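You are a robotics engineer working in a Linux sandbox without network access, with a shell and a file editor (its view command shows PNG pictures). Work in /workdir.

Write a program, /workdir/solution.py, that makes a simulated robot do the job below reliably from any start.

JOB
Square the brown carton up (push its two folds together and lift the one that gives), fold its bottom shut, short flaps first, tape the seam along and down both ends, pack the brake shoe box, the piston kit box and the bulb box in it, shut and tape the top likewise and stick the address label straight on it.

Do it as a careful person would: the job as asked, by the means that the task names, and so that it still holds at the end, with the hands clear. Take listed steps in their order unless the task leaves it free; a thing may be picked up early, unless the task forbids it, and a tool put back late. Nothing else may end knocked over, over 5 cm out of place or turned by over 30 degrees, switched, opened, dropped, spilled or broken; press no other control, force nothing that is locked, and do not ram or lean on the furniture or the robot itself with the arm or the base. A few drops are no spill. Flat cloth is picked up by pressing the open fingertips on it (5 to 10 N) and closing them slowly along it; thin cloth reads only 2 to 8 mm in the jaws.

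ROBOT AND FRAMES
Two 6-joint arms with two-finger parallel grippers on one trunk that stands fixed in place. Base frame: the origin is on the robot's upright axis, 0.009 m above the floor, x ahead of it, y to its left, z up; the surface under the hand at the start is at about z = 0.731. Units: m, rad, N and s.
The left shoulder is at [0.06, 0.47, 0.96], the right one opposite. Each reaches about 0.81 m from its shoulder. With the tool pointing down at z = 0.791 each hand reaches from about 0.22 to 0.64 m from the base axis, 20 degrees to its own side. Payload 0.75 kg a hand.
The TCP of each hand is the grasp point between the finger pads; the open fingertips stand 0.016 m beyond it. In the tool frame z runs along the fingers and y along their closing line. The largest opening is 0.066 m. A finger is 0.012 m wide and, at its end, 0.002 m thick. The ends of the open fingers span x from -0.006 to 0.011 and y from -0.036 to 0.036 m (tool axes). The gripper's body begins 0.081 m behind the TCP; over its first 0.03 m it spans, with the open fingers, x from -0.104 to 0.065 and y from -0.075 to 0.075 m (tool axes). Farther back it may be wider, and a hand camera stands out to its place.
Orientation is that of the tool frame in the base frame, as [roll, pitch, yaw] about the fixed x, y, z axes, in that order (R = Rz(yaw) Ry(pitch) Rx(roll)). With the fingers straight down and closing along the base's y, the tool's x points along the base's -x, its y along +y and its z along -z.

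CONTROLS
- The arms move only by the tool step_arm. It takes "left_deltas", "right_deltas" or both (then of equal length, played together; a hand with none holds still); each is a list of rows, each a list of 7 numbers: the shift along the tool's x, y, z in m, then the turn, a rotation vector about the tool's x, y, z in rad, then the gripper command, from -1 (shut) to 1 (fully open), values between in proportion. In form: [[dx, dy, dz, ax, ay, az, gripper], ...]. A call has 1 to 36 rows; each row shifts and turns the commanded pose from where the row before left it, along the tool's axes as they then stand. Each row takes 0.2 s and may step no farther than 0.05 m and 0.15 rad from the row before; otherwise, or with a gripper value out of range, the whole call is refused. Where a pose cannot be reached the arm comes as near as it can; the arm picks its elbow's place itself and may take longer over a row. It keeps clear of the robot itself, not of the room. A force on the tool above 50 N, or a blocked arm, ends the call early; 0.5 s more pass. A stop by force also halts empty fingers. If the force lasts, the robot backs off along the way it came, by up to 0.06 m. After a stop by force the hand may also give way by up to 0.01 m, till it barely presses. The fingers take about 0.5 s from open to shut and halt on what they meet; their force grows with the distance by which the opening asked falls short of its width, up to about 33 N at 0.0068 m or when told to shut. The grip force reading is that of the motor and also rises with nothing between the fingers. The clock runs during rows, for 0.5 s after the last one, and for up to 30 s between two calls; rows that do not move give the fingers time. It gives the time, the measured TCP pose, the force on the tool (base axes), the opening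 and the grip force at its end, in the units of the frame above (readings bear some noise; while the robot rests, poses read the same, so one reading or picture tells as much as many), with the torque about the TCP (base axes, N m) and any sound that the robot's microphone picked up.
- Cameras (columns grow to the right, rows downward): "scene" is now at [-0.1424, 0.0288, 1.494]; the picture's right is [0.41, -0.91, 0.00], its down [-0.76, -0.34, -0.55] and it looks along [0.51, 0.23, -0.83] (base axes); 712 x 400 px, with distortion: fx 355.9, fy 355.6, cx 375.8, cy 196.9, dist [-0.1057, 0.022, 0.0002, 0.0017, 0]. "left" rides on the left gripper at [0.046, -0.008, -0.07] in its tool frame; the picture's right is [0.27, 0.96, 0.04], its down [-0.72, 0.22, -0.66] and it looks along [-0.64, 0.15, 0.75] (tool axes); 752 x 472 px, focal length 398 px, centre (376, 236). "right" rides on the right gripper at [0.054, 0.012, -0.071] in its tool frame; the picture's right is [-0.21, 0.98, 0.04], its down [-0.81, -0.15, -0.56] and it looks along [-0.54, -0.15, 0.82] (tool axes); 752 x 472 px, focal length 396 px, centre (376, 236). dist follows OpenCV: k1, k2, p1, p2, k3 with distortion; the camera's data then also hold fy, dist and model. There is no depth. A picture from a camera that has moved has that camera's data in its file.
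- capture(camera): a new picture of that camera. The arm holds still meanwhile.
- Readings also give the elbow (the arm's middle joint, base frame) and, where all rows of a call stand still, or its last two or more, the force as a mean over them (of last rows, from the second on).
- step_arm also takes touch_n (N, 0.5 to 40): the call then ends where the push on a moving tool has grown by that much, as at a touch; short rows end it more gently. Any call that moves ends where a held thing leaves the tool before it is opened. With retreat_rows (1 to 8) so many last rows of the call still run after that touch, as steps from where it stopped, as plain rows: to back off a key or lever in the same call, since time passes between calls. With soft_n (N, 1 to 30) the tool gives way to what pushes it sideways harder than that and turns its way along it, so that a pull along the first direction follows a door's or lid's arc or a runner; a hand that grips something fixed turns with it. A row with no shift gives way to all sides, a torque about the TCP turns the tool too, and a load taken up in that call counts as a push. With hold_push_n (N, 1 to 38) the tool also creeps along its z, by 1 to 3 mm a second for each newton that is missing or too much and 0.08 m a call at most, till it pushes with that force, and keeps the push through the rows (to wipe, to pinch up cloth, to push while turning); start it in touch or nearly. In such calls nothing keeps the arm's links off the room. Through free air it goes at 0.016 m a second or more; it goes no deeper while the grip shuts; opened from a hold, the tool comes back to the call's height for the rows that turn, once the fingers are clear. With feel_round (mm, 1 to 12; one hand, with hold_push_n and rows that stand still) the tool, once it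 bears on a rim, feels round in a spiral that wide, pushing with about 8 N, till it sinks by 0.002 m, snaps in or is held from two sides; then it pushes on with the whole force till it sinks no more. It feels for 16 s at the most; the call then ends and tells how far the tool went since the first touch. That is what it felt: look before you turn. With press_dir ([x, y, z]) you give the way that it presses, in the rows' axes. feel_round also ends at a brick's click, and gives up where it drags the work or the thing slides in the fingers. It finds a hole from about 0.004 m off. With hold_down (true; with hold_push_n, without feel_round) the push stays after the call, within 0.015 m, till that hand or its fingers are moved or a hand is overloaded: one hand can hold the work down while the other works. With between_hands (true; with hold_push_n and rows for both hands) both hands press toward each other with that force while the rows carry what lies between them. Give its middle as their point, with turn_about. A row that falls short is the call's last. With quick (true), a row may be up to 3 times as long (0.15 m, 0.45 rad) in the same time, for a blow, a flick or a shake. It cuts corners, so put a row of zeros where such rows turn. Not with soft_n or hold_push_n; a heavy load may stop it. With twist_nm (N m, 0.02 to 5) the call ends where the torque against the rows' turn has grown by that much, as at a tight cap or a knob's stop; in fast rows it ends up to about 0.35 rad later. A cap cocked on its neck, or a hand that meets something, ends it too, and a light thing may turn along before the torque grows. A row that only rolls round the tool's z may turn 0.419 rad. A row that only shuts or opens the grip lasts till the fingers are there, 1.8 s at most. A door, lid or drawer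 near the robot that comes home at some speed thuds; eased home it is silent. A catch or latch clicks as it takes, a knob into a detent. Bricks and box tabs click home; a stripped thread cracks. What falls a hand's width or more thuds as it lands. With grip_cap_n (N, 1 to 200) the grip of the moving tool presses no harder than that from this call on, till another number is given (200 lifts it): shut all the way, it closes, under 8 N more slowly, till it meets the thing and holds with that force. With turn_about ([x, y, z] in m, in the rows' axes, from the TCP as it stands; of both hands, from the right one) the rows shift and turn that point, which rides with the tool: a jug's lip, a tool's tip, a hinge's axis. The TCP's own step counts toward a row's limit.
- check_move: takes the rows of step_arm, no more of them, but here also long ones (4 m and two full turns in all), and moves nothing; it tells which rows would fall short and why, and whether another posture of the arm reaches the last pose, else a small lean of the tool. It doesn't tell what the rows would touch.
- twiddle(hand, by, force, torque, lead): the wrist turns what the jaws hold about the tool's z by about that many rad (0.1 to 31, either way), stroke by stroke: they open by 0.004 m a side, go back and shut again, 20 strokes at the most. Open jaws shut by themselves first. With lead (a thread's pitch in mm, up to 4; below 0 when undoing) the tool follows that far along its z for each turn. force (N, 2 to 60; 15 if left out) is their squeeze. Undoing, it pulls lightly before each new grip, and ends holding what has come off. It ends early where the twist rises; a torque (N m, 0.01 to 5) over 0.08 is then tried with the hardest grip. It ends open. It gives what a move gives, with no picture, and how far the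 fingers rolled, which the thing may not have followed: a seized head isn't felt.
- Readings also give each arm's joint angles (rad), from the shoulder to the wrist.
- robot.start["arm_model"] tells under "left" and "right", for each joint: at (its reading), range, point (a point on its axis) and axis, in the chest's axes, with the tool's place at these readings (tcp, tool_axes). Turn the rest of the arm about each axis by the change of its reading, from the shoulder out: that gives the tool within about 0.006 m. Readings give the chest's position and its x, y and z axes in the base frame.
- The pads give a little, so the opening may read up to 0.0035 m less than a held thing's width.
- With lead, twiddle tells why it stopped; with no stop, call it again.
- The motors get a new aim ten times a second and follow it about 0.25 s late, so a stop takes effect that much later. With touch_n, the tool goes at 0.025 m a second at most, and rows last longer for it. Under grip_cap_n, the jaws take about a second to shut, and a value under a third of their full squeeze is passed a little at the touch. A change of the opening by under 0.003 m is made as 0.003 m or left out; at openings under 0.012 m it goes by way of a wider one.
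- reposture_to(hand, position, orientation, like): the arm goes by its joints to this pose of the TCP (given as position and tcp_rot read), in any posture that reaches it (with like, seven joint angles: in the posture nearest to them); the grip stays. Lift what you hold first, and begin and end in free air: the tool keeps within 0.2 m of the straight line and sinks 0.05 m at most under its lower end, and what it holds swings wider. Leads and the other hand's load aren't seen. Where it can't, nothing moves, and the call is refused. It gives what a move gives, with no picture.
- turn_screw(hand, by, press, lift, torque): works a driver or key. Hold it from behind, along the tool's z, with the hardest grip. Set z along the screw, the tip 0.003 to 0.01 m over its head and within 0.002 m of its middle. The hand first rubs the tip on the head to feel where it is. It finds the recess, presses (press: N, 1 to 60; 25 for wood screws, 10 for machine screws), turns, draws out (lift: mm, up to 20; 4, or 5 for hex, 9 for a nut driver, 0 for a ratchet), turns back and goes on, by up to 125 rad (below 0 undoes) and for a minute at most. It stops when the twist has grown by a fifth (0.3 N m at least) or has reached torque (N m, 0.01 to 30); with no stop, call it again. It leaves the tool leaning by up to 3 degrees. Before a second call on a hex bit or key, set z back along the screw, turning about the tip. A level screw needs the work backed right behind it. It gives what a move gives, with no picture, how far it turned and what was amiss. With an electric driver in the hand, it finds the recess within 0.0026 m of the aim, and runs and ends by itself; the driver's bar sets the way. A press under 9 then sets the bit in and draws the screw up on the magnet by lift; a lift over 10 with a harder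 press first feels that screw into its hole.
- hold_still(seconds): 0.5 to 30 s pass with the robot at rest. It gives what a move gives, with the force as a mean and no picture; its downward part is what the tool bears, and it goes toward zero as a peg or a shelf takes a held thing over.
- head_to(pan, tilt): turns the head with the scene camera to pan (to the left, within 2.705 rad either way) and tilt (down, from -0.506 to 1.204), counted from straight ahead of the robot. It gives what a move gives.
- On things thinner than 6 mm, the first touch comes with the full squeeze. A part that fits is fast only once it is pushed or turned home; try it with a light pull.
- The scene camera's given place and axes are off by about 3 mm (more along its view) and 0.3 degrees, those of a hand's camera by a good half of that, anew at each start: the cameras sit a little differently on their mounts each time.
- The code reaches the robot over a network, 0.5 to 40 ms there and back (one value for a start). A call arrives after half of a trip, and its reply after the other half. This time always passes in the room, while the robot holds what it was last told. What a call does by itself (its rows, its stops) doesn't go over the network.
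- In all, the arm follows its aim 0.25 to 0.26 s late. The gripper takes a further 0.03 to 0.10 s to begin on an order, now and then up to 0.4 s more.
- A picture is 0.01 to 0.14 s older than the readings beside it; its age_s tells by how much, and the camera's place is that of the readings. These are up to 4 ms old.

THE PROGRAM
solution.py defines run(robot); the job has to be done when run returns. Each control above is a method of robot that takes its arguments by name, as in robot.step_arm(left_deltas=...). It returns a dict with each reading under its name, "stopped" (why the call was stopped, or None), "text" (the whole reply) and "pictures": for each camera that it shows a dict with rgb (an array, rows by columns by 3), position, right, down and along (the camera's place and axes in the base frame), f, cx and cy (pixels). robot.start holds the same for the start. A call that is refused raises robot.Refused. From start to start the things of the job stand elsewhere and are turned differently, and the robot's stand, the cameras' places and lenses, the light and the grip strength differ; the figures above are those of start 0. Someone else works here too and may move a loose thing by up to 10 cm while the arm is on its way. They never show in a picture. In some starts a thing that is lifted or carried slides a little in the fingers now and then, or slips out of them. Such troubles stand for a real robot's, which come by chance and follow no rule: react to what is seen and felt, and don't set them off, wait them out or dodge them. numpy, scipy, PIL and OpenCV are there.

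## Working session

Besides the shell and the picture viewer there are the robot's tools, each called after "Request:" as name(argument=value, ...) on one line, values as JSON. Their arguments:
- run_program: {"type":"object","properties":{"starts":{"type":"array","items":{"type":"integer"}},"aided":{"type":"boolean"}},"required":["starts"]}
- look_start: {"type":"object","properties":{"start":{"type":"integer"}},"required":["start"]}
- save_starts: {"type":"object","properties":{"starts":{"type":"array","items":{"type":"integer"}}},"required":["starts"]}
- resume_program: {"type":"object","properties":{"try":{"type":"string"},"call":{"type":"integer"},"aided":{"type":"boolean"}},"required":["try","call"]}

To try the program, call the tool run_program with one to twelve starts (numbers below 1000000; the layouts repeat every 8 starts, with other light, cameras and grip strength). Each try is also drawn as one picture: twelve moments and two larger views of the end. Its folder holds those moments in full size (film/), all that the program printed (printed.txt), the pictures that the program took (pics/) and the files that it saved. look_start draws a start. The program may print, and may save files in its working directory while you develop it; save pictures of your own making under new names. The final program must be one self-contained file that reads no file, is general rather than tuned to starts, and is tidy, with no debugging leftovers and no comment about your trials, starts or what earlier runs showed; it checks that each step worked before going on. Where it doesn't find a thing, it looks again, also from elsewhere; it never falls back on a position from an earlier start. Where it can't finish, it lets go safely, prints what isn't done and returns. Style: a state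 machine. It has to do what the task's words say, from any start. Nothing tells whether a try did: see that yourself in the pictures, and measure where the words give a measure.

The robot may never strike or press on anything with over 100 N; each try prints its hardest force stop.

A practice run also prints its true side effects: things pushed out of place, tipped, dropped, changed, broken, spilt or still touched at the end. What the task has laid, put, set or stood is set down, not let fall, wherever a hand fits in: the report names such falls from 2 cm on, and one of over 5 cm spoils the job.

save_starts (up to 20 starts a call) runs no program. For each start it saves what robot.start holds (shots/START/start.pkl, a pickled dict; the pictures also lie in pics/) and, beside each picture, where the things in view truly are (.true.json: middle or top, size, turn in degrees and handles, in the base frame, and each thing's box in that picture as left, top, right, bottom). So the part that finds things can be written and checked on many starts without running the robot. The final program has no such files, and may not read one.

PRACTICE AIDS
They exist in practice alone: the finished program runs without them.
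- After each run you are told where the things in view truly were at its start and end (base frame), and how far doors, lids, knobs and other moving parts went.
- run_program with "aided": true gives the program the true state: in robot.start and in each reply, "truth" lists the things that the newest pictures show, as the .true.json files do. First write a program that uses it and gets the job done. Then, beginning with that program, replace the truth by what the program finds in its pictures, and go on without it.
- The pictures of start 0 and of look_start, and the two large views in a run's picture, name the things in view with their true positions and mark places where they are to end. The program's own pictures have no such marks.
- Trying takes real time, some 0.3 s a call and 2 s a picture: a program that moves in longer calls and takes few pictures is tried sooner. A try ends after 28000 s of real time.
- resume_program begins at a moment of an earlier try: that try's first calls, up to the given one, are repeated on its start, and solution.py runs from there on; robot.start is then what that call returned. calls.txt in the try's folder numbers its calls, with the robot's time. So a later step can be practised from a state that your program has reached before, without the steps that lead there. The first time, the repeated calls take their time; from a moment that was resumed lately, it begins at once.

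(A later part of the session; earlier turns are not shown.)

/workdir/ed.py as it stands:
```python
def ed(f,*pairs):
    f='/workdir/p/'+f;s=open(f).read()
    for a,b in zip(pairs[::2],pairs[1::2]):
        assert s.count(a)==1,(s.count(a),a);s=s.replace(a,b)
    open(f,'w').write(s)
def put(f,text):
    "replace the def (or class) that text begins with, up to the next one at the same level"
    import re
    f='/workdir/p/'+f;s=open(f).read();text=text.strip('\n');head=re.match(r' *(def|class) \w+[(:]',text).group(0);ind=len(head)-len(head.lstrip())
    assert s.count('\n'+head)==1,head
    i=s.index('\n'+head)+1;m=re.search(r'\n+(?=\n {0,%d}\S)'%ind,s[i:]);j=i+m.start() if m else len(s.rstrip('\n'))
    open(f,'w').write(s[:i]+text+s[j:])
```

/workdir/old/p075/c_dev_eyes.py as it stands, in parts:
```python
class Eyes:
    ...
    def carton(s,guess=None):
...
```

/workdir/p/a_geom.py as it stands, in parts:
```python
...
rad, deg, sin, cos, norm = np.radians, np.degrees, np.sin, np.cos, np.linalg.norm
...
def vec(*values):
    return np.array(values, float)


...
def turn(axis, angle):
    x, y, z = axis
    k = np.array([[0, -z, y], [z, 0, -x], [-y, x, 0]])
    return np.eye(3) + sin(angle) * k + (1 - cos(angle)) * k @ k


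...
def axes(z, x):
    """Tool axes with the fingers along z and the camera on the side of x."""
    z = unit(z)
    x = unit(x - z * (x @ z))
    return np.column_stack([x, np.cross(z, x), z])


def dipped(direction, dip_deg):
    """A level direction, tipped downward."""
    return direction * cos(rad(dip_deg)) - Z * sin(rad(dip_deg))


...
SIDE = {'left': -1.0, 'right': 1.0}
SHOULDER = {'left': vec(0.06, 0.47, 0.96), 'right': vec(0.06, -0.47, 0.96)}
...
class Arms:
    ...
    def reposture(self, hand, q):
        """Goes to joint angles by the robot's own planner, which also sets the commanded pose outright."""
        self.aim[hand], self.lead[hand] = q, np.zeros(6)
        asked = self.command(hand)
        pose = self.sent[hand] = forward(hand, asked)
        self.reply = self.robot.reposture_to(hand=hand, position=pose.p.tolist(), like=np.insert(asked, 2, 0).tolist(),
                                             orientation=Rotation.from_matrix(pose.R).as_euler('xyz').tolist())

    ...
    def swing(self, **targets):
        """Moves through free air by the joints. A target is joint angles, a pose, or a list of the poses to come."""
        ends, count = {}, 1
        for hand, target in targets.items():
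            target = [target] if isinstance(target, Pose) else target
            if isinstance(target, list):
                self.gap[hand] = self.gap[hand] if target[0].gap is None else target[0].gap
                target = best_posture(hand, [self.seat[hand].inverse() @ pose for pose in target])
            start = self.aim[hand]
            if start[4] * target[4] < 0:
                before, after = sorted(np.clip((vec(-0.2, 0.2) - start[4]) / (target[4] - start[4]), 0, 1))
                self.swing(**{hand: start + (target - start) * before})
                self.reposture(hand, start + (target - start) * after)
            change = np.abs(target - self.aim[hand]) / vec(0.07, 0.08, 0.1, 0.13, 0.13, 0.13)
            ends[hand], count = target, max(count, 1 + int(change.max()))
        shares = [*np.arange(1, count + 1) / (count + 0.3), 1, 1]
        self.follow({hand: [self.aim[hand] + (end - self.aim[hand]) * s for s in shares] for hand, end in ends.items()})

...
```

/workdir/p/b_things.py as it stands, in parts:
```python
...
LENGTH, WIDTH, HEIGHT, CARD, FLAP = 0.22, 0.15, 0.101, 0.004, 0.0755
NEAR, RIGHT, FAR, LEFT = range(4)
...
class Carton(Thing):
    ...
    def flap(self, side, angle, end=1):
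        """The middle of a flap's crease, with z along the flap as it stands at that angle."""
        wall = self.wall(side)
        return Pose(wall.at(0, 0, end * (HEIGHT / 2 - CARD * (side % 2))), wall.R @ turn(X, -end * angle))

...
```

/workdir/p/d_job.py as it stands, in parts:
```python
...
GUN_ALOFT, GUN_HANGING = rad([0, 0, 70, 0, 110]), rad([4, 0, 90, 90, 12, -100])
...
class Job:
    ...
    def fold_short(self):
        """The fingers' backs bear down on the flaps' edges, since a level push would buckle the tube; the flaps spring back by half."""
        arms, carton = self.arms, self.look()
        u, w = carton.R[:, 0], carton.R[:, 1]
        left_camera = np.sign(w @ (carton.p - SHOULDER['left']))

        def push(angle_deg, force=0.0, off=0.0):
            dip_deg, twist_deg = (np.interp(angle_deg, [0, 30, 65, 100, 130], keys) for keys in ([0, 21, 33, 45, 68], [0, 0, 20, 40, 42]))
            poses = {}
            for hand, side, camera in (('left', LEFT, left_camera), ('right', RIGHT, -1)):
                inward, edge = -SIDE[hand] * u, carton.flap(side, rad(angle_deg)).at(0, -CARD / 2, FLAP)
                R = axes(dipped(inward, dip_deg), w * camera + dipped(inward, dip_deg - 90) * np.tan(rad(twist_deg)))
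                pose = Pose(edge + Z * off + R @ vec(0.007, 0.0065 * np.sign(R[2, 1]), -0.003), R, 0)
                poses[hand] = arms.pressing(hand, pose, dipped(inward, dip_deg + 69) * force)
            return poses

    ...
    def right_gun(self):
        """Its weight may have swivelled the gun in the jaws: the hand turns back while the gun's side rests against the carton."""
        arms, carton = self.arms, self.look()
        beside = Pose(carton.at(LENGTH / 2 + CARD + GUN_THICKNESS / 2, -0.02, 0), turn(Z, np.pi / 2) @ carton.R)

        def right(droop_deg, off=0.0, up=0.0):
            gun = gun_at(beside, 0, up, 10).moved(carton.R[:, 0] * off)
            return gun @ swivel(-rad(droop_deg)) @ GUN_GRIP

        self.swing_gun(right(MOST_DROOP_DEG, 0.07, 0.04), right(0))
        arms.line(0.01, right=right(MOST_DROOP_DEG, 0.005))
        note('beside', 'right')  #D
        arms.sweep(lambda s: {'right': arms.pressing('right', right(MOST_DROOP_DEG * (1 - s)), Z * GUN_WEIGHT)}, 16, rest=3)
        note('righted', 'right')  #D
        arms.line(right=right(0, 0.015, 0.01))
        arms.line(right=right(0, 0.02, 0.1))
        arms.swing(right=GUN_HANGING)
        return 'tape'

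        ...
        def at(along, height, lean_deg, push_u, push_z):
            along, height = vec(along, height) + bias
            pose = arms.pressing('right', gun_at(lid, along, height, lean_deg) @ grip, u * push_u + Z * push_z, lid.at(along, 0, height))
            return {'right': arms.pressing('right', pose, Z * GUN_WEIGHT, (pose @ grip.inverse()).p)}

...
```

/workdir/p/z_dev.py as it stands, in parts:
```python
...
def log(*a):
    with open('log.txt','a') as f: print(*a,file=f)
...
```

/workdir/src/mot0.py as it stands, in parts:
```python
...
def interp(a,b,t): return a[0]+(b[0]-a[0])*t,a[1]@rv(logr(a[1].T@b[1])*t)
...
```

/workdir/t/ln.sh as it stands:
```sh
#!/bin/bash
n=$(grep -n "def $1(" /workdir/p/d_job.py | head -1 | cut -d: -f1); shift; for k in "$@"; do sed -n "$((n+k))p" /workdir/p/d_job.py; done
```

```bash
cd /workdir && export OPENBLAS_NUM_THREADS=1 && python3 - <<'E'
from ed import *
ed('d_job.py','''        left_camera = np.sign(w @ (carton.p - SHOULDER['left']))
''','',
'''            dip_deg, twist_deg = (np.interp(angle_deg, [0, 30, 65, 100, 130], keys) for keys in ([0, 21, 33, 45, 68], [0, 0, 20, 40, 42]))
            poses = {}
            for hand, side, camera in (('left', LEFT, left_camera), ('right', RIGHT, -1)):
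                inward, edge = -SIDE[hand] * u, carton.flap(side, rad(angle_deg)).at(0, -CARD / 2, FLAP)
                R = axes(dipped(inward, dip_deg), w * camera + dipped(inward, dip_deg - 90) * np.tan(rad(twist_deg)))
''','''            dip_deg, twist_deg, skew_deg = (np.interp(angle_deg, [0, 30, 65, 100, 130], keys)
                                            for keys in ([0, 21, 34, 45, 68], [0, 0, 30, 48, 42], [10, 12, 14, 10, 0]))
            poses = {}
            for hand, side, inward in (('left', LEFT, turn(Z, -rad(skew_deg)) @ u), ('right', RIGHT, -u)):
                edge = carton.flap(side, rad(angle_deg)).at(0, -CARD / 2, FLAP)
                R = axes(dipped(inward, dip_deg), dipped(inward, dip_deg - 90) * np.tan(rad(twist_deg)) - w)
''',
'''        arms.swing(right=GUN_HANGING)
''','''        for bend in (1, -1):
            arms.swing(right=GUN_HANGING * (1, 1, 1, 1, bend, 1))
''')
ed('a_geom.py','''                before, after = sorted(np.clip((vec(-0.2, 0.2) - start[4]) / (target[4] - start[4]), 0, 1))
                self.swing(**{hand: start + (target - start) * before})
                self.reposture(hand, start + (target - start) * after)
''','''                straight, bend = start + (target - start) * start[4] / (start[4] - target[4]), np.eye(6)[4] * np.sign(start[4]) * 0.2
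                self.swing(**{hand: straight + bend})
                self.reposture(hand, straight - bend)
''')
E
./mk2 >/dev/null; time python3 t/dry3.py 01234567 -t 3 2>&1 | cut -c1-300
```

```text
/workdir/t/dry3.py:43: RuntimeWarning: invalid value encountered in arccos
  dr=rad(50) if st!='put_gun' else max(0,rad(50)-np.arccos(-P.R[2,2]));G=P@GUN_GRIP.inverse()@nudge(vec(0,0,0,0,dr,0),GUN_GRIP.p);out.append(('DROOP',np.vstack([Gun(G.p,G.R).solids()[1],solid(G,GUN_ROLLER,(.025,.025,.058),DRUM)])))
/workdir/t/dry3.py:43: RuntimeWarning: invalid value encountered in arccos
  dr=rad(50) if st!='put_gun' else max(0,rad(50)-np.arccos(-P.R[2,2]));G=P@GUN_GRIP.inverse()@nudge(vec(0,0,0,0,dr,0),GUN_GRIP.p);out.append(('DROOP',np.vstack([Gun(G.p,G.R).solids()[1],solid(G,GUN_ROLLER,(.025,.025,.058),DRUM)])))
L0 t=909 views 18 (410,-70,-72) (413,-80,-75) (317,-60,-80) (415,-85,-66)
  square: r.f-gun 2@41
  hold_flaps: r.cam-l.rail -0@17
  place_box^: l.cam-flap 0@24, l.motor-flap -0@19, l.cam-wall 2@19
  pick_box^: l.f-feeder 2@18
  hold_flaps^: r.cam-l.rail 0@17
L1 t=928 views 20 (380,-115,-72) (380,-80,-86) (333,-40,-100) (355,-40,-66)
  square: l.q6 -2@50, l.jump -12@53
  hold_flaps: r.cam-l.rail -0@17
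  place_box^: l.cam-flap 0@19, l.motor-flap -0@19, l.cam-wall 3@19
  pick_box^: l.f-feeder 3@18
  shift^: r.cam-gun -0@33
  hold_flaps^: r.cam-l.rail 0@17
  tape^: r.reach -1@46, r.q2 0@48
L2 t=930 views 18 (410,-70,-72) (397,-80,-86) (367,-20,-90) (415,-85,-66)
  hold_flaps: r.cam-l.rail -0@17
  place_box^: l.cam-flap 0@17, l.motor-flap 0@19
  pick_box^: l.f-feeder 1@18
  hold_flaps^: r.cam-l.rail 0@17
L3 t=916 views 20 (400,-55,-72) (397,-53,-86) (350,-40,-100) (415,-40,-63)
  hold_flaps: r.cam-l.rail -0@17
  place_box^: l.cam-flap 0@19, l.motor-flap 2@19
  hold_flaps^: r.cam-l.rail 0@17
L4 t=931 views 16 (380,-100,-72) (380,-80,-86) (300,-60,-90) (415,-85,-66)
  square: r.f-gun -3@36, l.cam-bra 3@52
  hold_flaps: r.cam-l.rail -0@17
  place_box^: l.cam-flap 0@17, l.motor-flap -0@19, l.cam-wall 2@19
  pick_box^: l.reach -2@14
  shift^: r.q6 1@23
  hold_flaps^: r.cam-l.rail 0@17
  tape^: r.GUN-l.arm 2@46
L5 t=960 views 18 (390,-85,-72) (380,-80,-86) (367,-40,-90) (415,-85,-66)
  hold_flaps: r.cam-l.rail -0@17
  place_box^: l.cam-flap 0@17, l.motor-flap -0@19, l.cam-wall 2@19
  pick_box^: l.f-feeder 2@18
  hold_flaps^: r.cam-l.rail 0@17
  tape^: r.GUN-l.arm 2@46
L6 t=937 views 16 (410,-85,-72) (380,-107,-86) (317,-40,-80) (415,-85,-66)
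  square: l.reach 2@34, l.q2 -0@48, l.cam-bul 1@52, l.cam-bra 2@52
  hold_flaps: r.cam-l.rail -0@17
  tape: r.GUN-l.arm -1@46
  place_box^: l.cam-flap 0@17, l.motor-flap 2@19
  pick_box^: l.reach 0@18, l.q2 3@18
  hold_flaps^: r.cam-l.rail 0@17
  tape^: r.GUN-l.arm 3@46
L7 t=927 views 16 (410,-100,-69) (380,-80,-86) (300,-80,-90) (415,-85,-66)
  square: l.q2 0@48
  hold_flaps: r.cam-l.rail -0@17
  place_box^: l.cam-flap 0@19, l.motor-flap -0@19, l.cam-wall 2@19
  pick_box^: l.f-feeder 3@18
  hold_flaps^: r.cam-l.rail 0@17
real	1m5.100s
user	2m8.126s
sys	0m0.526s
```

```bash
cd /workdir && ./mk2 -t 2 -w 'address label'
```

```text
(no output)
```

Request:
run_program(starts=[20,23,24,25], aided=true)

```text
start 20: the program ran to its end; ended at 599 s after 324 calls; force stops 0; side effects: pa carton back bottom is still touched; pa carton front bottom is still touched; pa gun is still touched; picture: runs/100_start20/film.png
truly, at the start (base frame, m): brown carton middle [0.413, -0.099, 0.747], turned -83.0 degrees; brake shoe box middle [0.404, 0.141, 0.767], turned -93.0 degrees; brown carton inside top [0.369, -0.105, 0.824], turned -83.0 degrees; piston kit box middle [0.57, 0.072, 0.769], turned 48.0 degrees; bulb box middle [0.506, 0.171, 0.765], turned 95.0 degrees; address label middle [0.685, 0.166, 0.82], turned -104.0 degrees; brown carton left bottom flap middle [0.324, -0.075, 0.754], turned to 0.0 degrees (shut 90.0, open 0.0); brown carton front bottom flap middle [0.325, -0.11, 0.747], turned to 0.0 degrees (shut 90.0, open 0.0); brown carton left wall middle [0.408, -0.064, 0.754], turned to 2.0 degrees (shut 90.0, open 0.0); brown carton back bottom flap middle [0.344, -0.259, 0.756], turned to 0.0 degrees (shut 90.0, open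 0.0); brown carton back wall middle [0.432, -0.248, 0.756], turned to 178.0 degrees (shut 90.0, open 0.0); brown carton left top flap middle [0.493, -0.054, 0.754], turned to 0.0 degrees (shut 90.0, open 0.0); brown carton front top flap middle [0.501, -0.088, 0.747], turned to 0.0 degrees (shut 90.0, open 0.0); brown carton back top flap middle [0.52, -0.237, 0.756], turned to 0.0 degrees (shut 90.0, open 0.0)
truly, at the end (base frame, m): brown carton middle [0.315, -0.154, 0.872], turned -70.0 degrees; brake shoe box middle [0.404, 0.141, 0.767], turned -93.0 degrees; brown carton inside top [0.387, -0.127, 0.916], turned -70.0 degrees; piston kit box middle [0.57, 0.072, 0.769], turned 48.0 degrees; bulb box middle [0.506, 0.171, 0.765], turned 95.0 degrees; brown carton left bottom flap middle [0.361, -0.058, 0.919], turned to 89.6 degrees (shut 90.0, open 0.0); brown carton back bottom flap middle [0.424, -0.114, 0.926], turned to 85.1 degrees (shut 90.0, open 0.0); red tape gun middle [0.48, -0.379, 1.04], turned 109.0 degrees; brown carton front bottom flap middle [0.351, -0.14, 0.923], turned to 88.6 degrees (shut 90.0, open 0.0); brown carton left wall middle [0.348, -0.022, 0.872], turned to 89.6 degrees (shut 90.0, open 0.0); brown carton back wall middle [0.459, -0.101, 0.872], turned to 90.4 degrees (shut 90.0, open 0.0); brown carton right bottom flap middle [0.413, -0.196, 0.919], turned to 89.6 degrees (shut 90.0, open 0.0); brown carton left top flap middle [0.348, -0.022, 0.787], turned to -0.0 degrees (shut 90.0, open 0.0); brown carton back top flap middle [0.461, -0.1, 0.783], turned to -2.4 degrees (shut 90.0, open 0.0); brown carton front top flap middle [0.317, -0.153, 0.783], turned to 3.7 degrees (shut 90.0, open 0.0); carton leaflet middle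 [0.744, -0.191, 0.878], turned -105.0 degrees
truly, parts that move: brown carton left bottom flap turns from 90 (shut) to 0 (open) degrees: 0 at the start, -0.1 to 127.8 on the way, 89.6 at the end; brown carton front bottom flap turns from 90 (shut) to 0 (open) degrees: 0 at the start, 0 to 90.3 on the way, 88.6 at the end; brown carton left wall turns from 90 (shut) to 0 (open) degrees: 2 at the start, 2 to 135 on the way, 89.6 at the end; brown carton back bottom flap turns from 90 (shut) to 0 (open) degrees: 0 at the start, 0 to 90.3 on the way, 85.1 at the end; brown carton back wall turns from 90 (shut) to 0 (open) degrees: 178 at the start, 45 to 178 on the way, 90.4 at the end; brown carton left top flap turns from 90 (shut) to 0 (open) degrees: 0 at the start, 0 to 0 on the way, -0 at the end; brown carton front top flap turns from 90 (shut) to 0 (open) degrees: 0 at the start, -0.2 to 5.2 on the way, 3.7 at the end; brown carton back top flap turns from 90 (shut) to 0 (open) degrees: 0 at the start, -2.6 to 0.9 on the way, -2.4 at the end
tape: the tape gun has moved
hold_flaps: the left hand cannot reach that far
tape: the tape gun has moved

start 23: the program ran to its end; ended at 597 s after 326 calls; force stops 0; side effects: pa carton back bottom is still touched; pa gun is still touched; pa carton front bottom is still touched; picture: runs/100_start23/film.png
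truly, at the start (base frame, m): brown carton middle [0.45, -0.101, 0.735], turned -104.0 degrees; brake shoe box middle [0.383, 0.111, 0.753], turned -89.0 degrees; brown carton inside top [0.406, -0.091, 0.812], turned -104.0 degrees; piston kit box middle [0.535, 0.115, 0.755], turned 61.0 degrees; bulb box middle [0.459, 0.134, 0.751], turned 67.0 degrees; address label middle [0.654, 0.095, 0.808], turned -104.0 degrees; brown carton back bottom flap middle [0.327, -0.225, 0.744], turned to 0.0 degrees (shut 90.0, open 0.0); brown carton left bottom flap middle [0.376, -0.047, 0.742], turned to 0.0 degrees (shut 90.0, open 0.0); brown carton front bottom flap middle [0.363, -0.08, 0.735], turned to 0.0 degrees (shut 90.0, open 0.0); brown carton back wall middle [0.413, -0.247, 0.744], turned to 178.0 degrees (shut 90.0, open 0.0); brown carton left wall middle [0.458, -0.067, 0.742], turned to 2.0 degrees (shut 90.0, open 0.0); brown carton back top flap middle [0.499, -0.269, 0.744], turned to 0.0 degrees (shut 90.0, open 0.0); brown carton front top flap middle [0.536, -0.123, 0.735], turned to 0.0 degrees (shut 90.0, open 0.0); brown carton left top flap middle [0.54, -0.088, 0.742], turned to 0.0 degrees (shut 90.0, open 0.0); label feeder middle [0.679, 0.088, 0.771], turned -104.0 degrees
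truly, at the end (base frame, m): brown carton middle [0.316, -0.161, 0.86], turned -69.0 degrees; brake shoe box middle [0.38, 0.124, 0.753], turned -88.0 degrees; brown carton inside top [0.388, -0.134, 0.904], turned -69.0 degrees; piston kit box middle [0.535, 0.115, 0.755], turned 61.0 degrees; bulb box middle [0.459, 0.134, 0.751], turned 67.0 degrees; brown carton left bottom flap middle [0.362, -0.063, 0.907], turned to 89.3 degrees (shut 90.0, open 0.0); brown carton back bottom flap middle [0.423, -0.116, 0.917], turned to 79.7 degrees (shut 90.0, open 0.0); red tape gun middle [0.447, -0.293, 1.024], turned -122.0 degrees; brown carton front bottom flap middle [0.352, -0.148, 0.914], turned to 84.8 degrees (shut 90.0, open 0.0); brown carton left wall middle [0.347, -0.028, 0.86], turned to 91.3 degrees (shut 90.0, open 0.0); brown carton back wall middle [0.459, -0.103, 0.86], turned to 88.7 degrees (shut 90.0, open 0.0); brown carton right bottom flap middle [0.413, -0.201, 0.907], turned to 89.5 degrees (shut 90.0, open 0.0); brown carton left top flap middle [0.347, -0.028, 0.775], turned to 0.0 degrees (shut 90.0, open 0.0); brown carton back top flap middle [0.459, -0.103, 0.771], turned to -0.4 degrees (shut 90.0, open 0.0); brown carton front top flap middle [0.317, -0.161, 0.771], turned to 1.0 degrees (shut 90.0, open 0.0); label feeder middle [0.679, 0.088, 0.771], turned -104.0 degrees
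truly, parts that move: brown carton back bottom flap turns from 90 (shut) to 0 (open) degrees: 0 at the start, -0.7 to 90.3 on the way, 79.7 at the end; brown carton left bottom flap turns from 90 (shut) to 0 (open) degrees: 0 at the start, 0 to 127.8 on the way, 89.3 at the end; brown carton front bottom flap turns from 90 (shut) to 0 (open) degrees: 0 at the start, -0.6 to 90.3 on the way, 84.8 at the end; brown carton back wall turns from 90 (shut) to 0 (open) degrees: 178 at the start, 45 to 178 on the way, 88.7 at the end; brown carton left wall turns from 90 (shut) to 0 (open) degrees: 2 at the start, 2 to 135 on the way, 91.3 at the end; brown carton back top flap turns from 90 (shut) to 0 (open) degrees: 0 at the start, -1.1 to 0.3 on the way, -0.4 at the end; brown carton front top flap turns from 90 (shut) to 0 (open) degrees: 0 at the start, 0 to 1.9 on the way, 1 at the end; brown carton left top flap turns from 90 (shut) to 0 (open) degrees: 0 at the start, 0 to 0 on the way, 0 at the end
fold_near: the near flap has not come down on the short ones
tape: the tape gun has moved
tape: the roller does not find the carton

start 24: the program ran to its end; ended at 793 s after 421 calls; force stops 0; side effects: pa gun is still touched; pa carton back bottom is still touched; picture: runs/100_start24/film.png
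truly, at the start (base frame, m): brown carton middle [0.451, -0.077, 0.733], turned -102.0 degrees; brake shoe box middle [0.369, 0.165, 0.751], turned -101.0 degrees; brown carton inside top [0.407, -0.068, 0.81], turned -102.0 degrees; piston kit box middle [0.481, 0.194, 0.752], turned -119.0 degrees; bulb box middle [0.538, 0.12, 0.749], turned -104.0 degrees; address label middle [0.648, 0.126, 0.806], turned -102.0 degrees; brown carton front bottom flap middle [0.364, -0.059, 0.733], turned to 0.0 degrees (shut 90.0, open 0.0); brown carton left bottom flap middle [0.375, -0.025, 0.74], turned to 0.0 degrees (shut 90.0, open 0.0); brown carton back bottom flap middle [0.333, -0.205, 0.742], turned to 0.0 degrees (shut 90.0, open 0.0); brown carton left wall middle [0.459, -0.043, 0.74], turned to 2.0 degrees (shut 90.0, open 0.0); brown carton back wall middle [0.42, -0.224, 0.742], turned to 178.0 degrees (shut 90.0, open 0.0); brown carton left top flap middle [0.542, -0.061, 0.74], turned to 0.0 degrees (shut 90.0, open 0.0); brown carton front top flap middle [0.538, -0.096, 0.733], turned to 0.0 degrees (shut 90.0, open 0.0); brown carton back top flap middle [0.506, -0.243, 0.742], turned to 0.0 degrees (shut 90.0, open 0.0); carton leaflet middle [0.722, -0.213, 0.864], turned -102.0 degrees
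truly, at the end (base frame, m): brown carton middle [0.367, -0.023, 0.858], turned -74.0 degrees; brake shoe box middle [0.369, 0.165, 0.751], turned -101.0 degrees; brown carton inside top [0.441, -0.002, 0.902], turned -74.0 degrees; piston kit box middle [0.481, 0.194, 0.752], turned -119.0 degrees; bulb box middle [0.538, 0.12, 0.749], turned -104.0 degrees; address label middle [0.648, 0.126, 0.806], turned -102.0 degrees; brown carton back bottom flap middle [0.479, 0.007, 0.908], turned to 90.3 degrees (shut 90.0, open 0.0); brown carton front bottom flap middle [0.397, -0.015, 0.931], turned to 53.2 degrees (shut 90.0, open 0.0); brown carton left bottom flap middle [0.422, 0.068, 0.904], turned to 90.0 degrees (shut 90.0, open 0.0); red tape gun middle [0.344, 0.036, 1.034], turned -94.0 degrees; brown carton right bottom flap middle [0.462, -0.074, 0.904], turned to 90.0 degrees (shut 90.0, open 0.0); brown carton back wall middle [0.516, 0.017, 0.857], turned to 90.6 degrees (shut 90.0, open 0.0); brown carton left wall middle [0.412, 0.105, 0.858], turned to 89.4 degrees (shut 90.0, open 0.0); brown carton right wall middle [0.472, -0.11, 0.858], turned to 89.4 degrees (shut 90.0, open 0.0); brown carton front top flap middle [0.367, -0.023, 0.769], turned to -0.4 degrees (shut 90.0, open 0.0); brown carton left top flap middle [0.412, 0.105, 0.773], turned to -0.0 degrees (shut 90.0, open 0.0)
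truly, parts that move: brown carton front bottom flap turns from 90 (shut) to 0 (open) degrees: 0 at the start, -0.7 to 90.3 on the way, 53.2 at the end; brown carton left bottom flap turns from 90 (shut) to 0 (open) degrees: 0 at the start, -0.1 to 128 on the way, 90 at the end; brown carton back bottom flap turns from 90 (shut) to 0 (open) degrees: 0 at the start, 0 to 90.4 on the way, 90.3 at the end; brown carton left wall turns from 90 (shut) to 0 (open) degrees: 2 at the start, 2 to 135 on the way, 89.4 at the end; brown carton back wall turns from 90 (shut) to 0 (open) degrees: 178 at the start, 45 to 178 on the way, 90.6 at the end; brown carton left top flap turns from 90 (shut) to 0 (open) degrees: 0 at the start, 0 to 0 on the way, -0 at the end; brown carton front top flap turns from 90 (shut) to 0 (open) degrees: 0 at the start, -1.4 to 7.7 on the way, -0.4 at the end; brown carton back top flap turns from 90 (shut) to 0 (open) degrees: 0 at the start, -3 to 7.1 on the way, -2.6 at the end
tape: the tape gun has moved
check_tape: the tape does not run along the whole seam and down both ends
tape: the roller does not find the carton

start 25: the program ran to its end; ended at 1274 s after 684 calls; force stops 0; side effects: none; picture: runs/100_start25/film.png
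truly, at the start (base frame, m): brake shoe box middle [0.297, 0.317, 0.769], turned -70.0 degrees; brown carton inside top [0.302, 0.033, 0.827], turned -64.0 degrees; piston kit box middle [0.38, 0.297, 0.77], turned -79.0 degrees; bulb box middle [0.448, 0.305, 0.767], turned -91.0 degrees; address label middle [0.546, 0.308, 0.824], turned -106.0 degrees; brown carton front bottom flap middle [0.262, 0.014, 0.75], turned to 0.0 degrees (shut 90.0, open 0.0); brown carton left bottom flap middle [0.25, 0.047, 0.757], turned to 0.0 degrees (shut 90.0, open 0.0); brown carton left wall middle [0.326, 0.084, 0.757], turned to 2.0 degrees (shut 90.0, open 0.0); brown carton back bottom flap middle [0.328, -0.121, 0.759], turned to 0.0 degrees (shut 90.0, open 0.0); brown carton back wall middle [0.408, -0.082, 0.759], turned to 178.0 degrees (shut 90.0, open 0.0); brown carton left top flap middle [0.403, 0.122, 0.757], turned to 0.0 degrees (shut 90.0, open 0.0); brown carton front top flap middle [0.422, 0.092, 0.75], turned to 0.0 degrees (shut 90.0, open 0.0); label feeder middle [0.571, 0.301, 0.786], turned -106.0 degrees; brown carton back top flap middle [0.488, -0.042, 0.759], turned to 0.0 degrees (shut 90.0, open 0.0); carton leaflet middle [0.689, -0.02, 0.881], turned -89.0 degrees
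truly, at the end (base frame, m): brown carton middle [0.392, 0.044, 0.801], turned -50.0 degrees; brake shoe box middle [0.389, -0.054, 0.776], turned 43.0 degrees; piston kit box middle [0.314, 0.064, 0.777], turned 41.0 degrees; bulb box middle [0.359, 0.014, 0.77], turned 39.0 degrees; address label middle [0.546, 0.308, 0.824], turned -106.0 degrees; red tape gun middle [0.487, -0.336, 0.777], turned 41.0 degrees; brown carton back top flap middle [0.292, -0.041, 0.883], turned to 34.8 degrees (shut 90.0, open 0.0); brown carton right top flap middle [0.381, -0.062, 0.85], turned to 86.8 degrees (shut 90.0, open 0.0); brown carton left top flap middle [0.286, 0.051, 0.849], turned to 87.2 degrees (shut 90.0, open 0.0); brown carton front top flap middle [0.37, 0.025, 0.876], turned to 50.8 degrees (shut 90.0, open 0.0); brown carton right wall middle [0.405, -0.092, 0.801], turned to 89.6 degrees (shut 90.0, open 0.0); label feeder middle [0.571, 0.301, 0.786], turned -106.0 degrees; brown carton left wall middle [0.262, 0.08, 0.801], turned to 89.6 degrees (shut 90.0, open 0.0); brown carton back wall middle [0.275, -0.055, 0.801], turned to 90.4 degrees (shut 90.0, open 0.0)
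truly, parts that move: brown carton front bottom flap turns from 90 (shut) to 0 (open) degrees: 0 at the start, 0 to 90.3 on the way, 90 at the end; brown carton left bottom flap turns from 90 (shut) to 0 (open) degrees: 0 at the start, 0 to 126.4 on the way, 89.7 at the end; brown carton left wall turns from 90 (shut) to 0 (open) degrees: 2 at the start, 2 to 135 on the way, 89.6 at the end; brown carton back bottom flap turns from 90 (shut) to 0 (open) degrees: 0 at the start, 0 to 90.3 on the way, 90 at the end; brown carton back wall turns from 90 (shut) to 0 (open) degrees: 178 at the start, 45 to 178 on the way, 90.4 at the end; brown carton left top flap turns from 90 (shut) to 0 (open) degrees: 0 at the start, 0 to 111.2 on the way, 87.2 at the end; brown carton front top flap turns from 90 (shut) to 0 (open) degrees: 0 at the start, -0.2 to 90 on the way, 50.8 at the end; brown carton back top flap turns from 90 (shut) to 0 (open) degrees: 0 at the start, -1.2 to 76.5 on the way, 34.8 at the end
check_tape: the tape does not run along the whole seam and down both ends
tape: the roller does not find the carton
shift: the carton has not come to its place
```

```bash
cd /workdir && cat LB; cat > LG <<'E'
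#!/bin/bash
# LG run from_idx to_idx [width]: log between save indices
awk -v a=$2 -v b=$3 '/^== /{i=$2} i>=a&&i<=b' runs/$1/log.txt | sed -E 's/ F\([^)]*\)//g; s/ ?add\([^)]*\)[^ ]*//; s/ [lr]\(3(2[89]|3[012]),-?3(4[89]|5[012]),11[12].\) lag\([^)]*\) w[0-9]+//g; s/ call [0-9]+ t=[0-9]+//' | cut -c1-${4:-220}
E
chmod +x LG; ./LG 100_start20 5 11
```

```text
#!/bin/bash
cat runs/$1*/log.txt | sed -E 's/ F\([^)]*\)//g; s/(look .*0\.[0-9]+) [lr]\(.*\|/\1 |/' | cut -c1-${2:-190}
== 5 fold_short
  [41] look carto(378,-94,871,-69) by(-1,0,1) 88,-1,1,1,-1,1 0.85 | sq89
  [42] look carto(378,-94,871,-69) by(0,0,0) 88,-1,1,1,-6,1 0.88 l(330,14,1050) lag(0,0,-1) w0 r(413,-207,1051) lag(0,0,-2) w0 | sq89 confirm
  [43] 30 l(345,-24,993) lag(-1,0,-6) w0 r(401,-170,995) lag(-3,1,-8) w0 | sq89 bl29 br28
  [44] 65 l(360,-56,964) lag(-1,0,-8) w0 r(392,-134,964) lag(0,-2,-7) w0 | sq88 bl63 br64
  [45] 100 l(366,-64,916) lag(-1,2,-6) w0 r(393,-124,919) lag(-1,-3,-7) w0 | sq88 bl99 br100
  [46] 130 l(360,-53,878) lag(-1,2,-5) w0 r(395,-135,881) lag(1,-5,-7) w0 | sq88 bl128 br129
  [47] 60 l(358,-53,975) lag(0,0,3) w0 r(392,-138,976) lag(0,1,2) w0 | sq88 bl66 br67
  [48] look carto(378,-93,871,-69) by(0,1,0) 87,-1,68,1,65,1 0.93 | sq88 bl66 br67
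== 6 fold_far
  [49] look carto(378,-93,871,-69) by(0,0,0) 87,-2,70,1,65,1 0.92 | sq88 bl66 br67
  [50] held l(414,24,980) lag(1,1,-1) w3 r(385,-72,916) lag(3,-3,-6) w66 | sq91 bl101 br94
  [51] 44 l(382,12,970) lag(-4,-1,-6) w5 | sq91 bb34 bl102 br95
== 7 fold_near
  [52] look carto(382,-99,871,-66) by(4,-6,3) 90,-2,87,68,88,1 0.94 l(363,5,942) lag(0,0,-6) w4 | sq91 bb69 bl89 br88
  [53] near r(340,-104,942) lag(2,-12,-16) w0 | sq92 bb73 bf83 bl89 tf3 5
== 8 hold_flaps
  [54] look carto(406,-98,871,-55) by(24,2,11) 92,90,90,36,90,4 0.68 l(342,69,1044) lag(0,-1,0) w30 | sq92 bb40 bf90 bl90 br90 tf2
  [55] pinned l(403,-35,944) lag(-2,2,-12) w0 | sq92 bb87 bf90 bl90 tf2
  [56] open l(389,-46,950) lag(-8,-3,-12) w52 | sq92 bb87 bf90 bl90 tf2
  [57] pressed l(385,-48,942) lag(-11,0,-26) w52 | sq92 bb90 bf90 bl90 tf2 0
== 9 take_gun
  [58] look tape (387,-446,774,-46) by(0,0,0) 0 0.94 | sq92 bb90 bf90 bl90 br90 tb-3 tf5
  [59] look tape (385,-443,774,-46) by(-2,3,0) 0 0.82 r(345,-428,871) lag(2,0,2) w34 | sq92 bb90 bf90 bl90 br90 tb-3 confirm
   around r(343,-425,781) lag(2,0,2) w34 |
== 10 right_gun
  [60] look carto(402,-100,871,-54) by(-4,-2,0) 92,89,91,95,90,7 0.96 r(389,-472,1051) lag(0,0,4) w22 | sq92 bb90 bf90 bl90 br90 tb-3 droop6
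  [61] beside r(476,-235,1050) lag(-1,1,10) w22 | sq92 bb90 bf90 bl90 br90 tb-3 tf5 droop10
  [62] righted r(477,-236,1056) lag(-2,2,5) w22 | sq92 bb90 bf90 bl90 br90 tb-3 tf5 droop2
== 11 tape
  [63] look carto(402,-100,871,-54) by(0,0,0) 92,89,92,99,90,7 0.96 r(627,-471,1243) lag(-4,1,15) w22 | sq92 bb90 bf90 bl90 br90 tb-3 tf5 droop2
  [64] look tape (560,-320,1043,128) by(0,0,0) 0 0.41 r(557,-330,1087) lag(-1,0,7) w22 | sq92 bb90 bf90 bl90 br90 tb-3 tf5 droop2 confirm
  [65] TROUBLE the tape gun has moved | sq92 bb90 bf90 bl90 br90 tb-3 tf5 droop2
```

```bash
cd /workdir && ./LG 100_start23 5 30 | grep -v "confirm$" | sed -n '5,200p' | cut -c1-330; grep -h "look tape (5" runs/100_start2[345]/log.txt | cut -c1-70
```

```text
  [43] 100 l(392,-65,906) lag(-1,1,-9) w0 r(424,-123,904) lag(0,-2,-5) w0 | sq87 bl99 br100
  [44] 130 l(387,-55,869) lag(-1,3,-9) w0 r(428,-134,867) lag(1,-6,-6) w0 | sq87 bl128 br128
  [45] 60 l(384,-55,960) lag(-1,1,6) w0 r(424,-137,961) lag(1,1,4) w0 | sq87 bl67 br66
  [46] look carto(404,-90,858,-67) by(-3,4,0) 86,-2,67,0,65,2 0.93 | sq87 bl67 br66
== 6 fold_far
  [47] look carto(405,-90,858,-67) by(0,0,0) 87,-2,70,1,65,2 0.94 | sq87 bl67 br66
  [48] held l(436,27,968) lag(0,2,-1) w3 r(410,-68,900) lag(4,-3,-3) w66 | sq90 bl102 br93
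  [49] 44 l(404,14,957) lag(-4,-1,-6) w5 | sq92 bb34 bl103 br94
== 7 fold_near
  [50] look carto(405,-98,858,-64) by(0,-8,3) 92,-2,86,72,88,2 0.87 l(384,6,929) lag(1,1,-6) w4 | sq92 bb71 bl89 br88
  [51] near r(366,-107,937) lag(1,-11,-24) w0 | sq92 bb74 bf60 bl89 13
  [52] TROUBLE the near flap has not come down on the short ones | sq92 bb74 bf60 bl89
== 8 recover
== 9 check_place
  [53] look carto(396,-67,858,-56) by(-9,32,8) 90,1,88,35,88,2 0.65 | sq90 bb34 bf34 bl85 br85
== 10 shift
  [54] look carto(395,-67,858,-56) by(0,0,0) 90,1,90,35,88,2 0.64 | sq90 bb34 bf34 bl85 br85
   squeezed l(323,40,895) lag(3,-3,7) w43 r(468,-175,893) lag(-12,19,4) w43 |
  [56] lifted l(322,41,913) lag(3,-3,11) w43 r(467,-174,913) lag(-11,17,7) w43 | sq90 bb34 bf34 bl85 br85
  [57] moved l(371,39,918) lag(-4,-7,6) w43 r(452,-208,915) lag(-10,15,5) w43 | sq90 bb34 bf34 bl85 br85
  [58] look carto(412,-84,858,-71) by(16,-18,-16) 89,30,94,36,88,2 0.86 | sq90 bb34 bf34 bl85 br85
== 11 fold_far
  [59] look carto(412,-84,858,-72) by(0,0,0) 89,32,98,36,88,2 0.85 | sq90 bb34 bf34 bl85 br85
  [60] held l(420,24,957) lag(1,1,-2) w3 r(423,-57,1040) lag(-4,-1,-3) w66 | sq90 bb36 bf34 bl85 br86
  [61] 44 l(415,23,952) lag(-1,-1,-2) w3 | sq90 bb44 bf34 bl86 br87
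== 12 fold_near
  [62] look carto(407,-83,858,-71) by(-5,1,0) 89,33,87,75,88,3 0.91 l(400,18,927) lag(0,0,-4) w3 | sq90 bb74 bf34 bl89
  [63] near r(363,-85,925) lag(2,-9,-13) w0 | sq92 bb74 bf90 bl90 1
== 13 hold_flaps
  [64] look carto(412,-92,858,-71) by(5,-8,0) 92,90,90,41,90,0 0.97 l(383,80,1031) lag(-1,0,1) w30 | sq92 bb40 bf90 bl90 br90
  [65] pinned l(429,-30,931) lag(-4,1,-11) w0 | sq92 bb90 bf90 bl90
  [66] open l(408,-39,937) lag(-6,1,-12) w52 | sq92 bb90 bf90 bl90
  [67] pressed l(401,-37,932) lag(-7,2,-28) w52 | sq92 bb90 bf90 bl90 2
== 14 take_gun
  [68] look tape (415,-522,761,-115) by(4,-24,-3) 0 0.95 | sq92 bb90 bf90 bl90 br90 tf2
   around r(418,-473,770) lag(0,-1,0) w34 |
== 15 right_gun
  [70] look carto(407,-93,858,-70) by(-5,-2,1) 92,88,91,92,90,4 0.96 r(389,-532,1039) lag(0,-1,3) w22 | sq92 bb90 bf90 bl90 br90 tf2 droop-0
  [71] beside r(441,-245,1039) lag(-1,2,8) w22 | sq92 bb90 bf90 bl90 br90 tf2 droop26
  [72] righted r(442,-245,1042) lag(-1,2,6) w22 | sq92 bb90 bf90 bl90 br90 tf2 droop1
== 16 tape
  [73] look carto(407,-93,858,-70) by(0,0,0) 91,88,92,94,90,4 0.96 r(629,-475,1241) lag(-6,-1,15) w22 | sq92 bb90 bf90 bl90 br90 tf2 droop1
  [75] TROUBLE the tape gun has moved | sq92 bb90 bf90 bl90 br90 tf2 droop1
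== 17 recover
== 18 check_place
  [76] look carto(406,-76,858,-70) by(-1,18,0) 89,51,89,52,88,4 0.92 | sq90 bb52 bf52 bl87 br87
== 19 fold_near
  [77] look carto(406,-76,858,-70) by(0,0,0) 89,52,91,51,88,4 0.91 | sq90 bb52 bf52 bl87 br87
  [78] near r(365,-83,924) lag(-1,-4,-12) w0 | sq90 bb52 bf90 bl90 0
== 20 hold_flaps
  [79] look carto(410,-121,858,-68) by(4,-45,1) 89,90,90,46,90,2 0.90 | sq90 bb52 bf90 bl90
  [80] pinned l(439,-56,952) lag(-17,-6,-33) w0 | sq90 bb59 bf90 bl90
  [81] open l(414,-65,937) lag(-16,-7,-13) w52 | sq90 bb90 bf90 bl90
  [82] pressed l(417,-58,937) lag(-26,-11,-35) w52 | sq91 bb78 bf90 bl90 8
== 21 take_gun
  [83] look tape (409,-531,761,-115) by(-6,-12,0) 0 0.95 | sq91 bb79 bf84 bl89 br90
   around r(410,-481,769) lag(2,-2,1) w34 |
== 22 right_gun
  [85] look carto(386,-134,858,-68) by(-23,-13,1) 90,84,89,95,90,3 0.93 r(384,-541,1038) lag(-1,-1,4) w22 | sq91 bb79 bf84 bl89 br90 droop0
  [86] beside r(425,-283,1041) lag(0,2,6) w22 | sq91 bb80 bf85 bl89 br90 droop0
  [87] righted r(426,-282,1043) lag(1,0,5) w22 | sq91 bb80 bf85 bl89 br90 droop1
== 23 tape
  [88] look carto(386,-134,858,-68) by(0,0,0) 91,84,89,99,90,3 0.93 r(628,-476,1242) lag(-5,0,13) w22 | sq91 bb80 bf85 bl89 br90 droop0
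  [90] TROUBLE the roller does not find the carton r(435,-279,1069) lag(-2,5,4) w24 | sq91 bb80 bf85 bl89 br90 droop1
  roll 142,-41>0,-1,-3 126,-41>0,-2,-3r 126,-22>-2,0,-6r 126,-2>-4,-1,-6r 124,20>-7,-1,1 110,19>4,1,0 103,12>17,-4,-13 70,12>19,-3,-28!r
== 24 recover
  [74] look tape (501,-347,1030,106) by(2,1,-5) 3 0.46 r(493,-356,1074
  [63] look tape (568,-301,1031,115) by(2,1,-8) 4 0.49 r(562,-311,1075
  [83] look tape (503,-357,1029,105) by(2,1,-7) 4 0.61 r(495,-366,1073
  [109] look tape (500,-361,1030,105) by(2,1,-6) 3 0.53 r(492,-370,107
  [66] look tape (532,-345,1044,127) by(-1,-1,5) -3 0.52 r(529,-353,10
  [177] look tape (522,-244,979,132) by(0,0,1) -1 0.68 r(520,-253,1023
```

```bash
cd /workdir && for s in 24 25; do echo START $s; ./LG 100_start$s 5 60 500 | grep -E "^==|roll|  tape|TROUBLE|near|\] (122|130|held|hold|end) " | tr '\n' '~' | sed -E 's/~==/ ==/g' | tr '~' '\n'; done
```

```text
START 24
== 5 fold_short
  [45] 130 l(397,-27,865) lag(-1,3,-7) w0 r(424,-111,867) lag(0,-5,-7) w0 | sq91 bl128 br129 tb2 == 6 fold_far
  [49] held l(447,53,966) lag(0,1,-1) w3 r(417,-42,905) lag(2,-8,-10) w65 | sq92 bl96 br91 == 7 fold_near
  [52] near r(369,-77,928) lag(6,-15,-17) w0 | sq92 bb76 bf82 bl89 tf6 5 == 8 hold_flaps == 9 take_gun == 10 right_gun == 11 tape
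  [64] TROUBLE the tape gun has moved | sq92 bb90 bf90 bl90 br90 tf6 droop0 == 12 recover == 13 check_place == 14 shift == 15 fold_near
  [72] near r(371,-76,923) lag(-2,-5,-13) w0 | sq90 bb52 bf90 bl90 tf2 0 == 16 hold_flaps == 17 take_gun == 18 right_gun == 19 tape
  [84] hold l(439,14,924) lag(0,7,-31) w0 r(451,-244,1085) lag(-2,0,-3) w22 | sq90 bb90 bf53 bl90 tb4 droop-2
  [85] end r(307,132,1030) lag(16,-11,-57) w23 | sq87 bb90 bf36 bl90 tb2 tf4 droop11
  roll 142,-41>0,0,-1 126,-41>-1,-2,-4 126,-39>-2,-2,-5 126,-35>-3,-3,-6 126,-22>-4,-4,-8 126,-2>-5,-2,-7 124,20>-11,-2,-2 110,19>2,-1,-6 103,12>15,5,-3 70,12>24,9,3! 0,12>19,0,-4! -60,12>2,-1,-9! -105,12>4,2,-10 -130,10>12,6,-3 -130,-15>15,14,25! -126,-16>14,13,30 -126,-36>18,13,51 -126,-54>15,12,62! -126,-53>39,9,28! -152,-50>37,11,27! -166,60>19,2,-19 100,100>17,-1,-13 == 20 put_gun == 21 check_tape
  tape 111,110,111,112,111,111,112,112,110,112,112,110,110,109,109,108,108,109,110,111,111,111,111,111,112,110,110,109,110,110,110,110,107,105,104
  tape 99,96,98,98,98
  tape 101,101,99,101,101
  [90] TROUBLE the tape does not run along the whole seam and down both ends | sq88 bb53 bf38 bl88 br89 == 22 recover == 23 check_place == 24 shift == 25 fold_near
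  [98] near r(372,-75,924) lag(-1,-6,-13) w0 | sq90 bb50 bf90 bl90 br90 tf2 1 == 26 hold_flaps == 27 take_gun == 28 right_gun == 29 tape
  [110] hold l(440,13,920) lag(0,6,-27) w0 r(450,-247,1086) lag(-2,-1,-2) w22 | sq90 bb90 bf53 bl90 br90 droop1 rip
  [111] TROUBLE the roller does not find the carton r(334,76,1059) lag(-1,2,6) w22 | sq89 bb90 bf53 bl90 br90 droop-11
  roll 142,-41>2,1,-1 126,-41>-1,-1,-3 126,-39>-1,-2,-4 126,-35>-3,-4,-5 126,-22>-4,-4,-7 126,-2>-4,-4,-8 124,20>-9,-2,0 110,19>3,0,-4 103,12>15,6,-1r 70,12>26,8,3! 0,12>17,1,-3 -60,12>-4,-6,-14 -105,12>-4,-4,-26 == 30 recover
START 25
== 5 fold_short
  [48] 130 l(366,-71,883) lag(-1,3,-7) w0 r(394,-154,883) lag(3,-5,-5) w0 | sq90 bl126 br130 == 6 fold_far
  [52] held l(413,9,985) lag(0,1,-2) w3 r(386,-88,917) lag(4,-4,-4) w66 | sq92 bb2 bl101 br96 == 7 fold_near
  [55] near r(338,-122,946) lag(3,-9,-16) w0 | sq92 bb74 bf79 bl89 tf2 5 == 8 hold_flaps == 9 take_gun == 10 right_gun == 11 tape
  [67] hold l(407,15,941) lag(-1,5,-29) w0 r(462,-240,1107) lag(-1,1,-5) w22 | sq92 bb90 bf90 bl90 tf4 droop-1
  [68] end r(263,106,999) lag(7,-2,4) w23 | sq92 bb90 bf90 bl90 tf3 droop-0
  roll 142,-41>0,1,-1 126,-41>-2,-1,-4r 126,-22>-6,-2,-7r 126,-2>-9,-3,-7 124,20>-13,0,-1r 110,19>-3,0,-4 103,12>-1,-1,-1r 70,12>-1,1,0r 0,12>-1,2,3rr -60,12>-1,-1,3rr -105,12>1,-1,3r -130,10>-2,-4,-6 -130,-15>1,2,3 -126,-16>5,2,2 -126,-36>9,0,4 -126,-54>12,1,4! -126,-53>7,-1,4! -152,-50>7,-2,-4 -166,60>9,1,-3 100,100>7,0,0s == 12 put_gun == 13 check_tape
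  tape 48,49,49,49,48,48,48,48,48,48,48,48,48,48,48,48,48,49,49,49,49,49,49,49,49,50,50,50,50,50,50,51,50,51,51,52
  tape 100,100,99,100,99
  tape 66,64,62,63,63
  [73] TROUBLE the tape does not run along the whole seam and down both ends | sq92 bb90 bf90 bl90 br90 tf2 == 14 recover == 15 check_place == 16 shift == 17 fold_near
  [81] near r(341,-120,941) lag(-2,-5,-11) w0 | sq92 bb90 bf90 bl90 br90 0 == 18 hold_flaps == 19 take_gun == 20 right_gun == 21 tape
  [93] hold l(417,5,941) lag(1,3,-30) w0 r(416,-261,1106) lag(-1,3,-3) w22 | sq92 bb90 bf90 bl90 tf2 droop-1
  [94] end r(297,127,989) lag(5,-3,14) w23 | sq92 bb90 bf90 bl90 droop2
  roll 142,-41>3,-3,-3 126,-41>0,-4,-4r 126,-22>-3,-4,-4 126,-2>-5,-3,-5 124,20>-7,-2,1r 110,19>-1,-2,-2 103,12>1,-1,0 70,12>1,0,0r 0,12>1,1,3rr -60,12>2,0,3rr -105,12>0,0,3r -130,10>-3,-1,-6 -130,-15>0,1,4 -126,-16>5,1,-2r -126,-36>8,1,2 -126,-54>11,1,-4! -126,-53>5,1,4! -152,-50>5,-3,-5 -166,60>6,0,-4 100,100>7,-2,1s == 22 put_gun == 23 check_tape
  tape 48,48,49,48,49,49,49,48,48,48,48,48,48,48,49,49,49,49,49,49,49,49,49,50,50,50,51,50,50,50,51,51,51,51,51,50
  tape 59,56,56,56,56
  tape 49,51,47,44,43 == 24 tip_over == 25 set_upright == 26 pick_box == 27 place_box == 28 pick_box == 29 place_box == 30 pick_box == 31 fetch_box == 32 pick_box == 33 place_box == 34 pick_box == 35 shift == 36 fold_short
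  [159] 122 l(335,-8,825) lag(-3,4,-7) w0 r(371,-74,822) lag(3,-5,-3) w0 | sq92 tl111 tr121 == 37 fold_far
  [163] held l(368,86,914) lag(2,3,0) w3 r(350,-1,856) lag(6,-11,-10) w65 | sq92 tf2 tl87 tr81 == 38 fold_near
  [166] near r(307,-45,879) lag(4,-9,-17) w0 | sq90 tb64 tf70 tl88 tr88 6 == 39 hold_flaps == 40 take_gun == 41 right_gun == 42 tape
  [178] hold l(343,90,871) lag(-5,5,-17) w0 r(438,-153,1037) lag(0,1,-10) w22 | sq90 tb37 tf79 tl89 tr89 droop-7
  [179] TROUBLE the roller does not find the carton r(282,39,1025) lag(-4,5,8) w22 | sq90 tb22 tf90 tl90 droop-7
  roll 142,-41>1,-1,0 126,-41>0,-2,-1r 126,-22>-4,-4,-8r 126,-2>-7,-5,-9r 124,20>-6,-2,-5 110,19>8,1,-6 103,12>14,-1,-8 70,12>21,5,-2! 0,12>0,-4,-13s -60,12>8,-5,-25 == 43 recover == 44 check_place == 45 shift
  [186] TROUBLE the carton has not come to its place | sq90 tb35 tf51 tl87 tr87 == 46 recover
```

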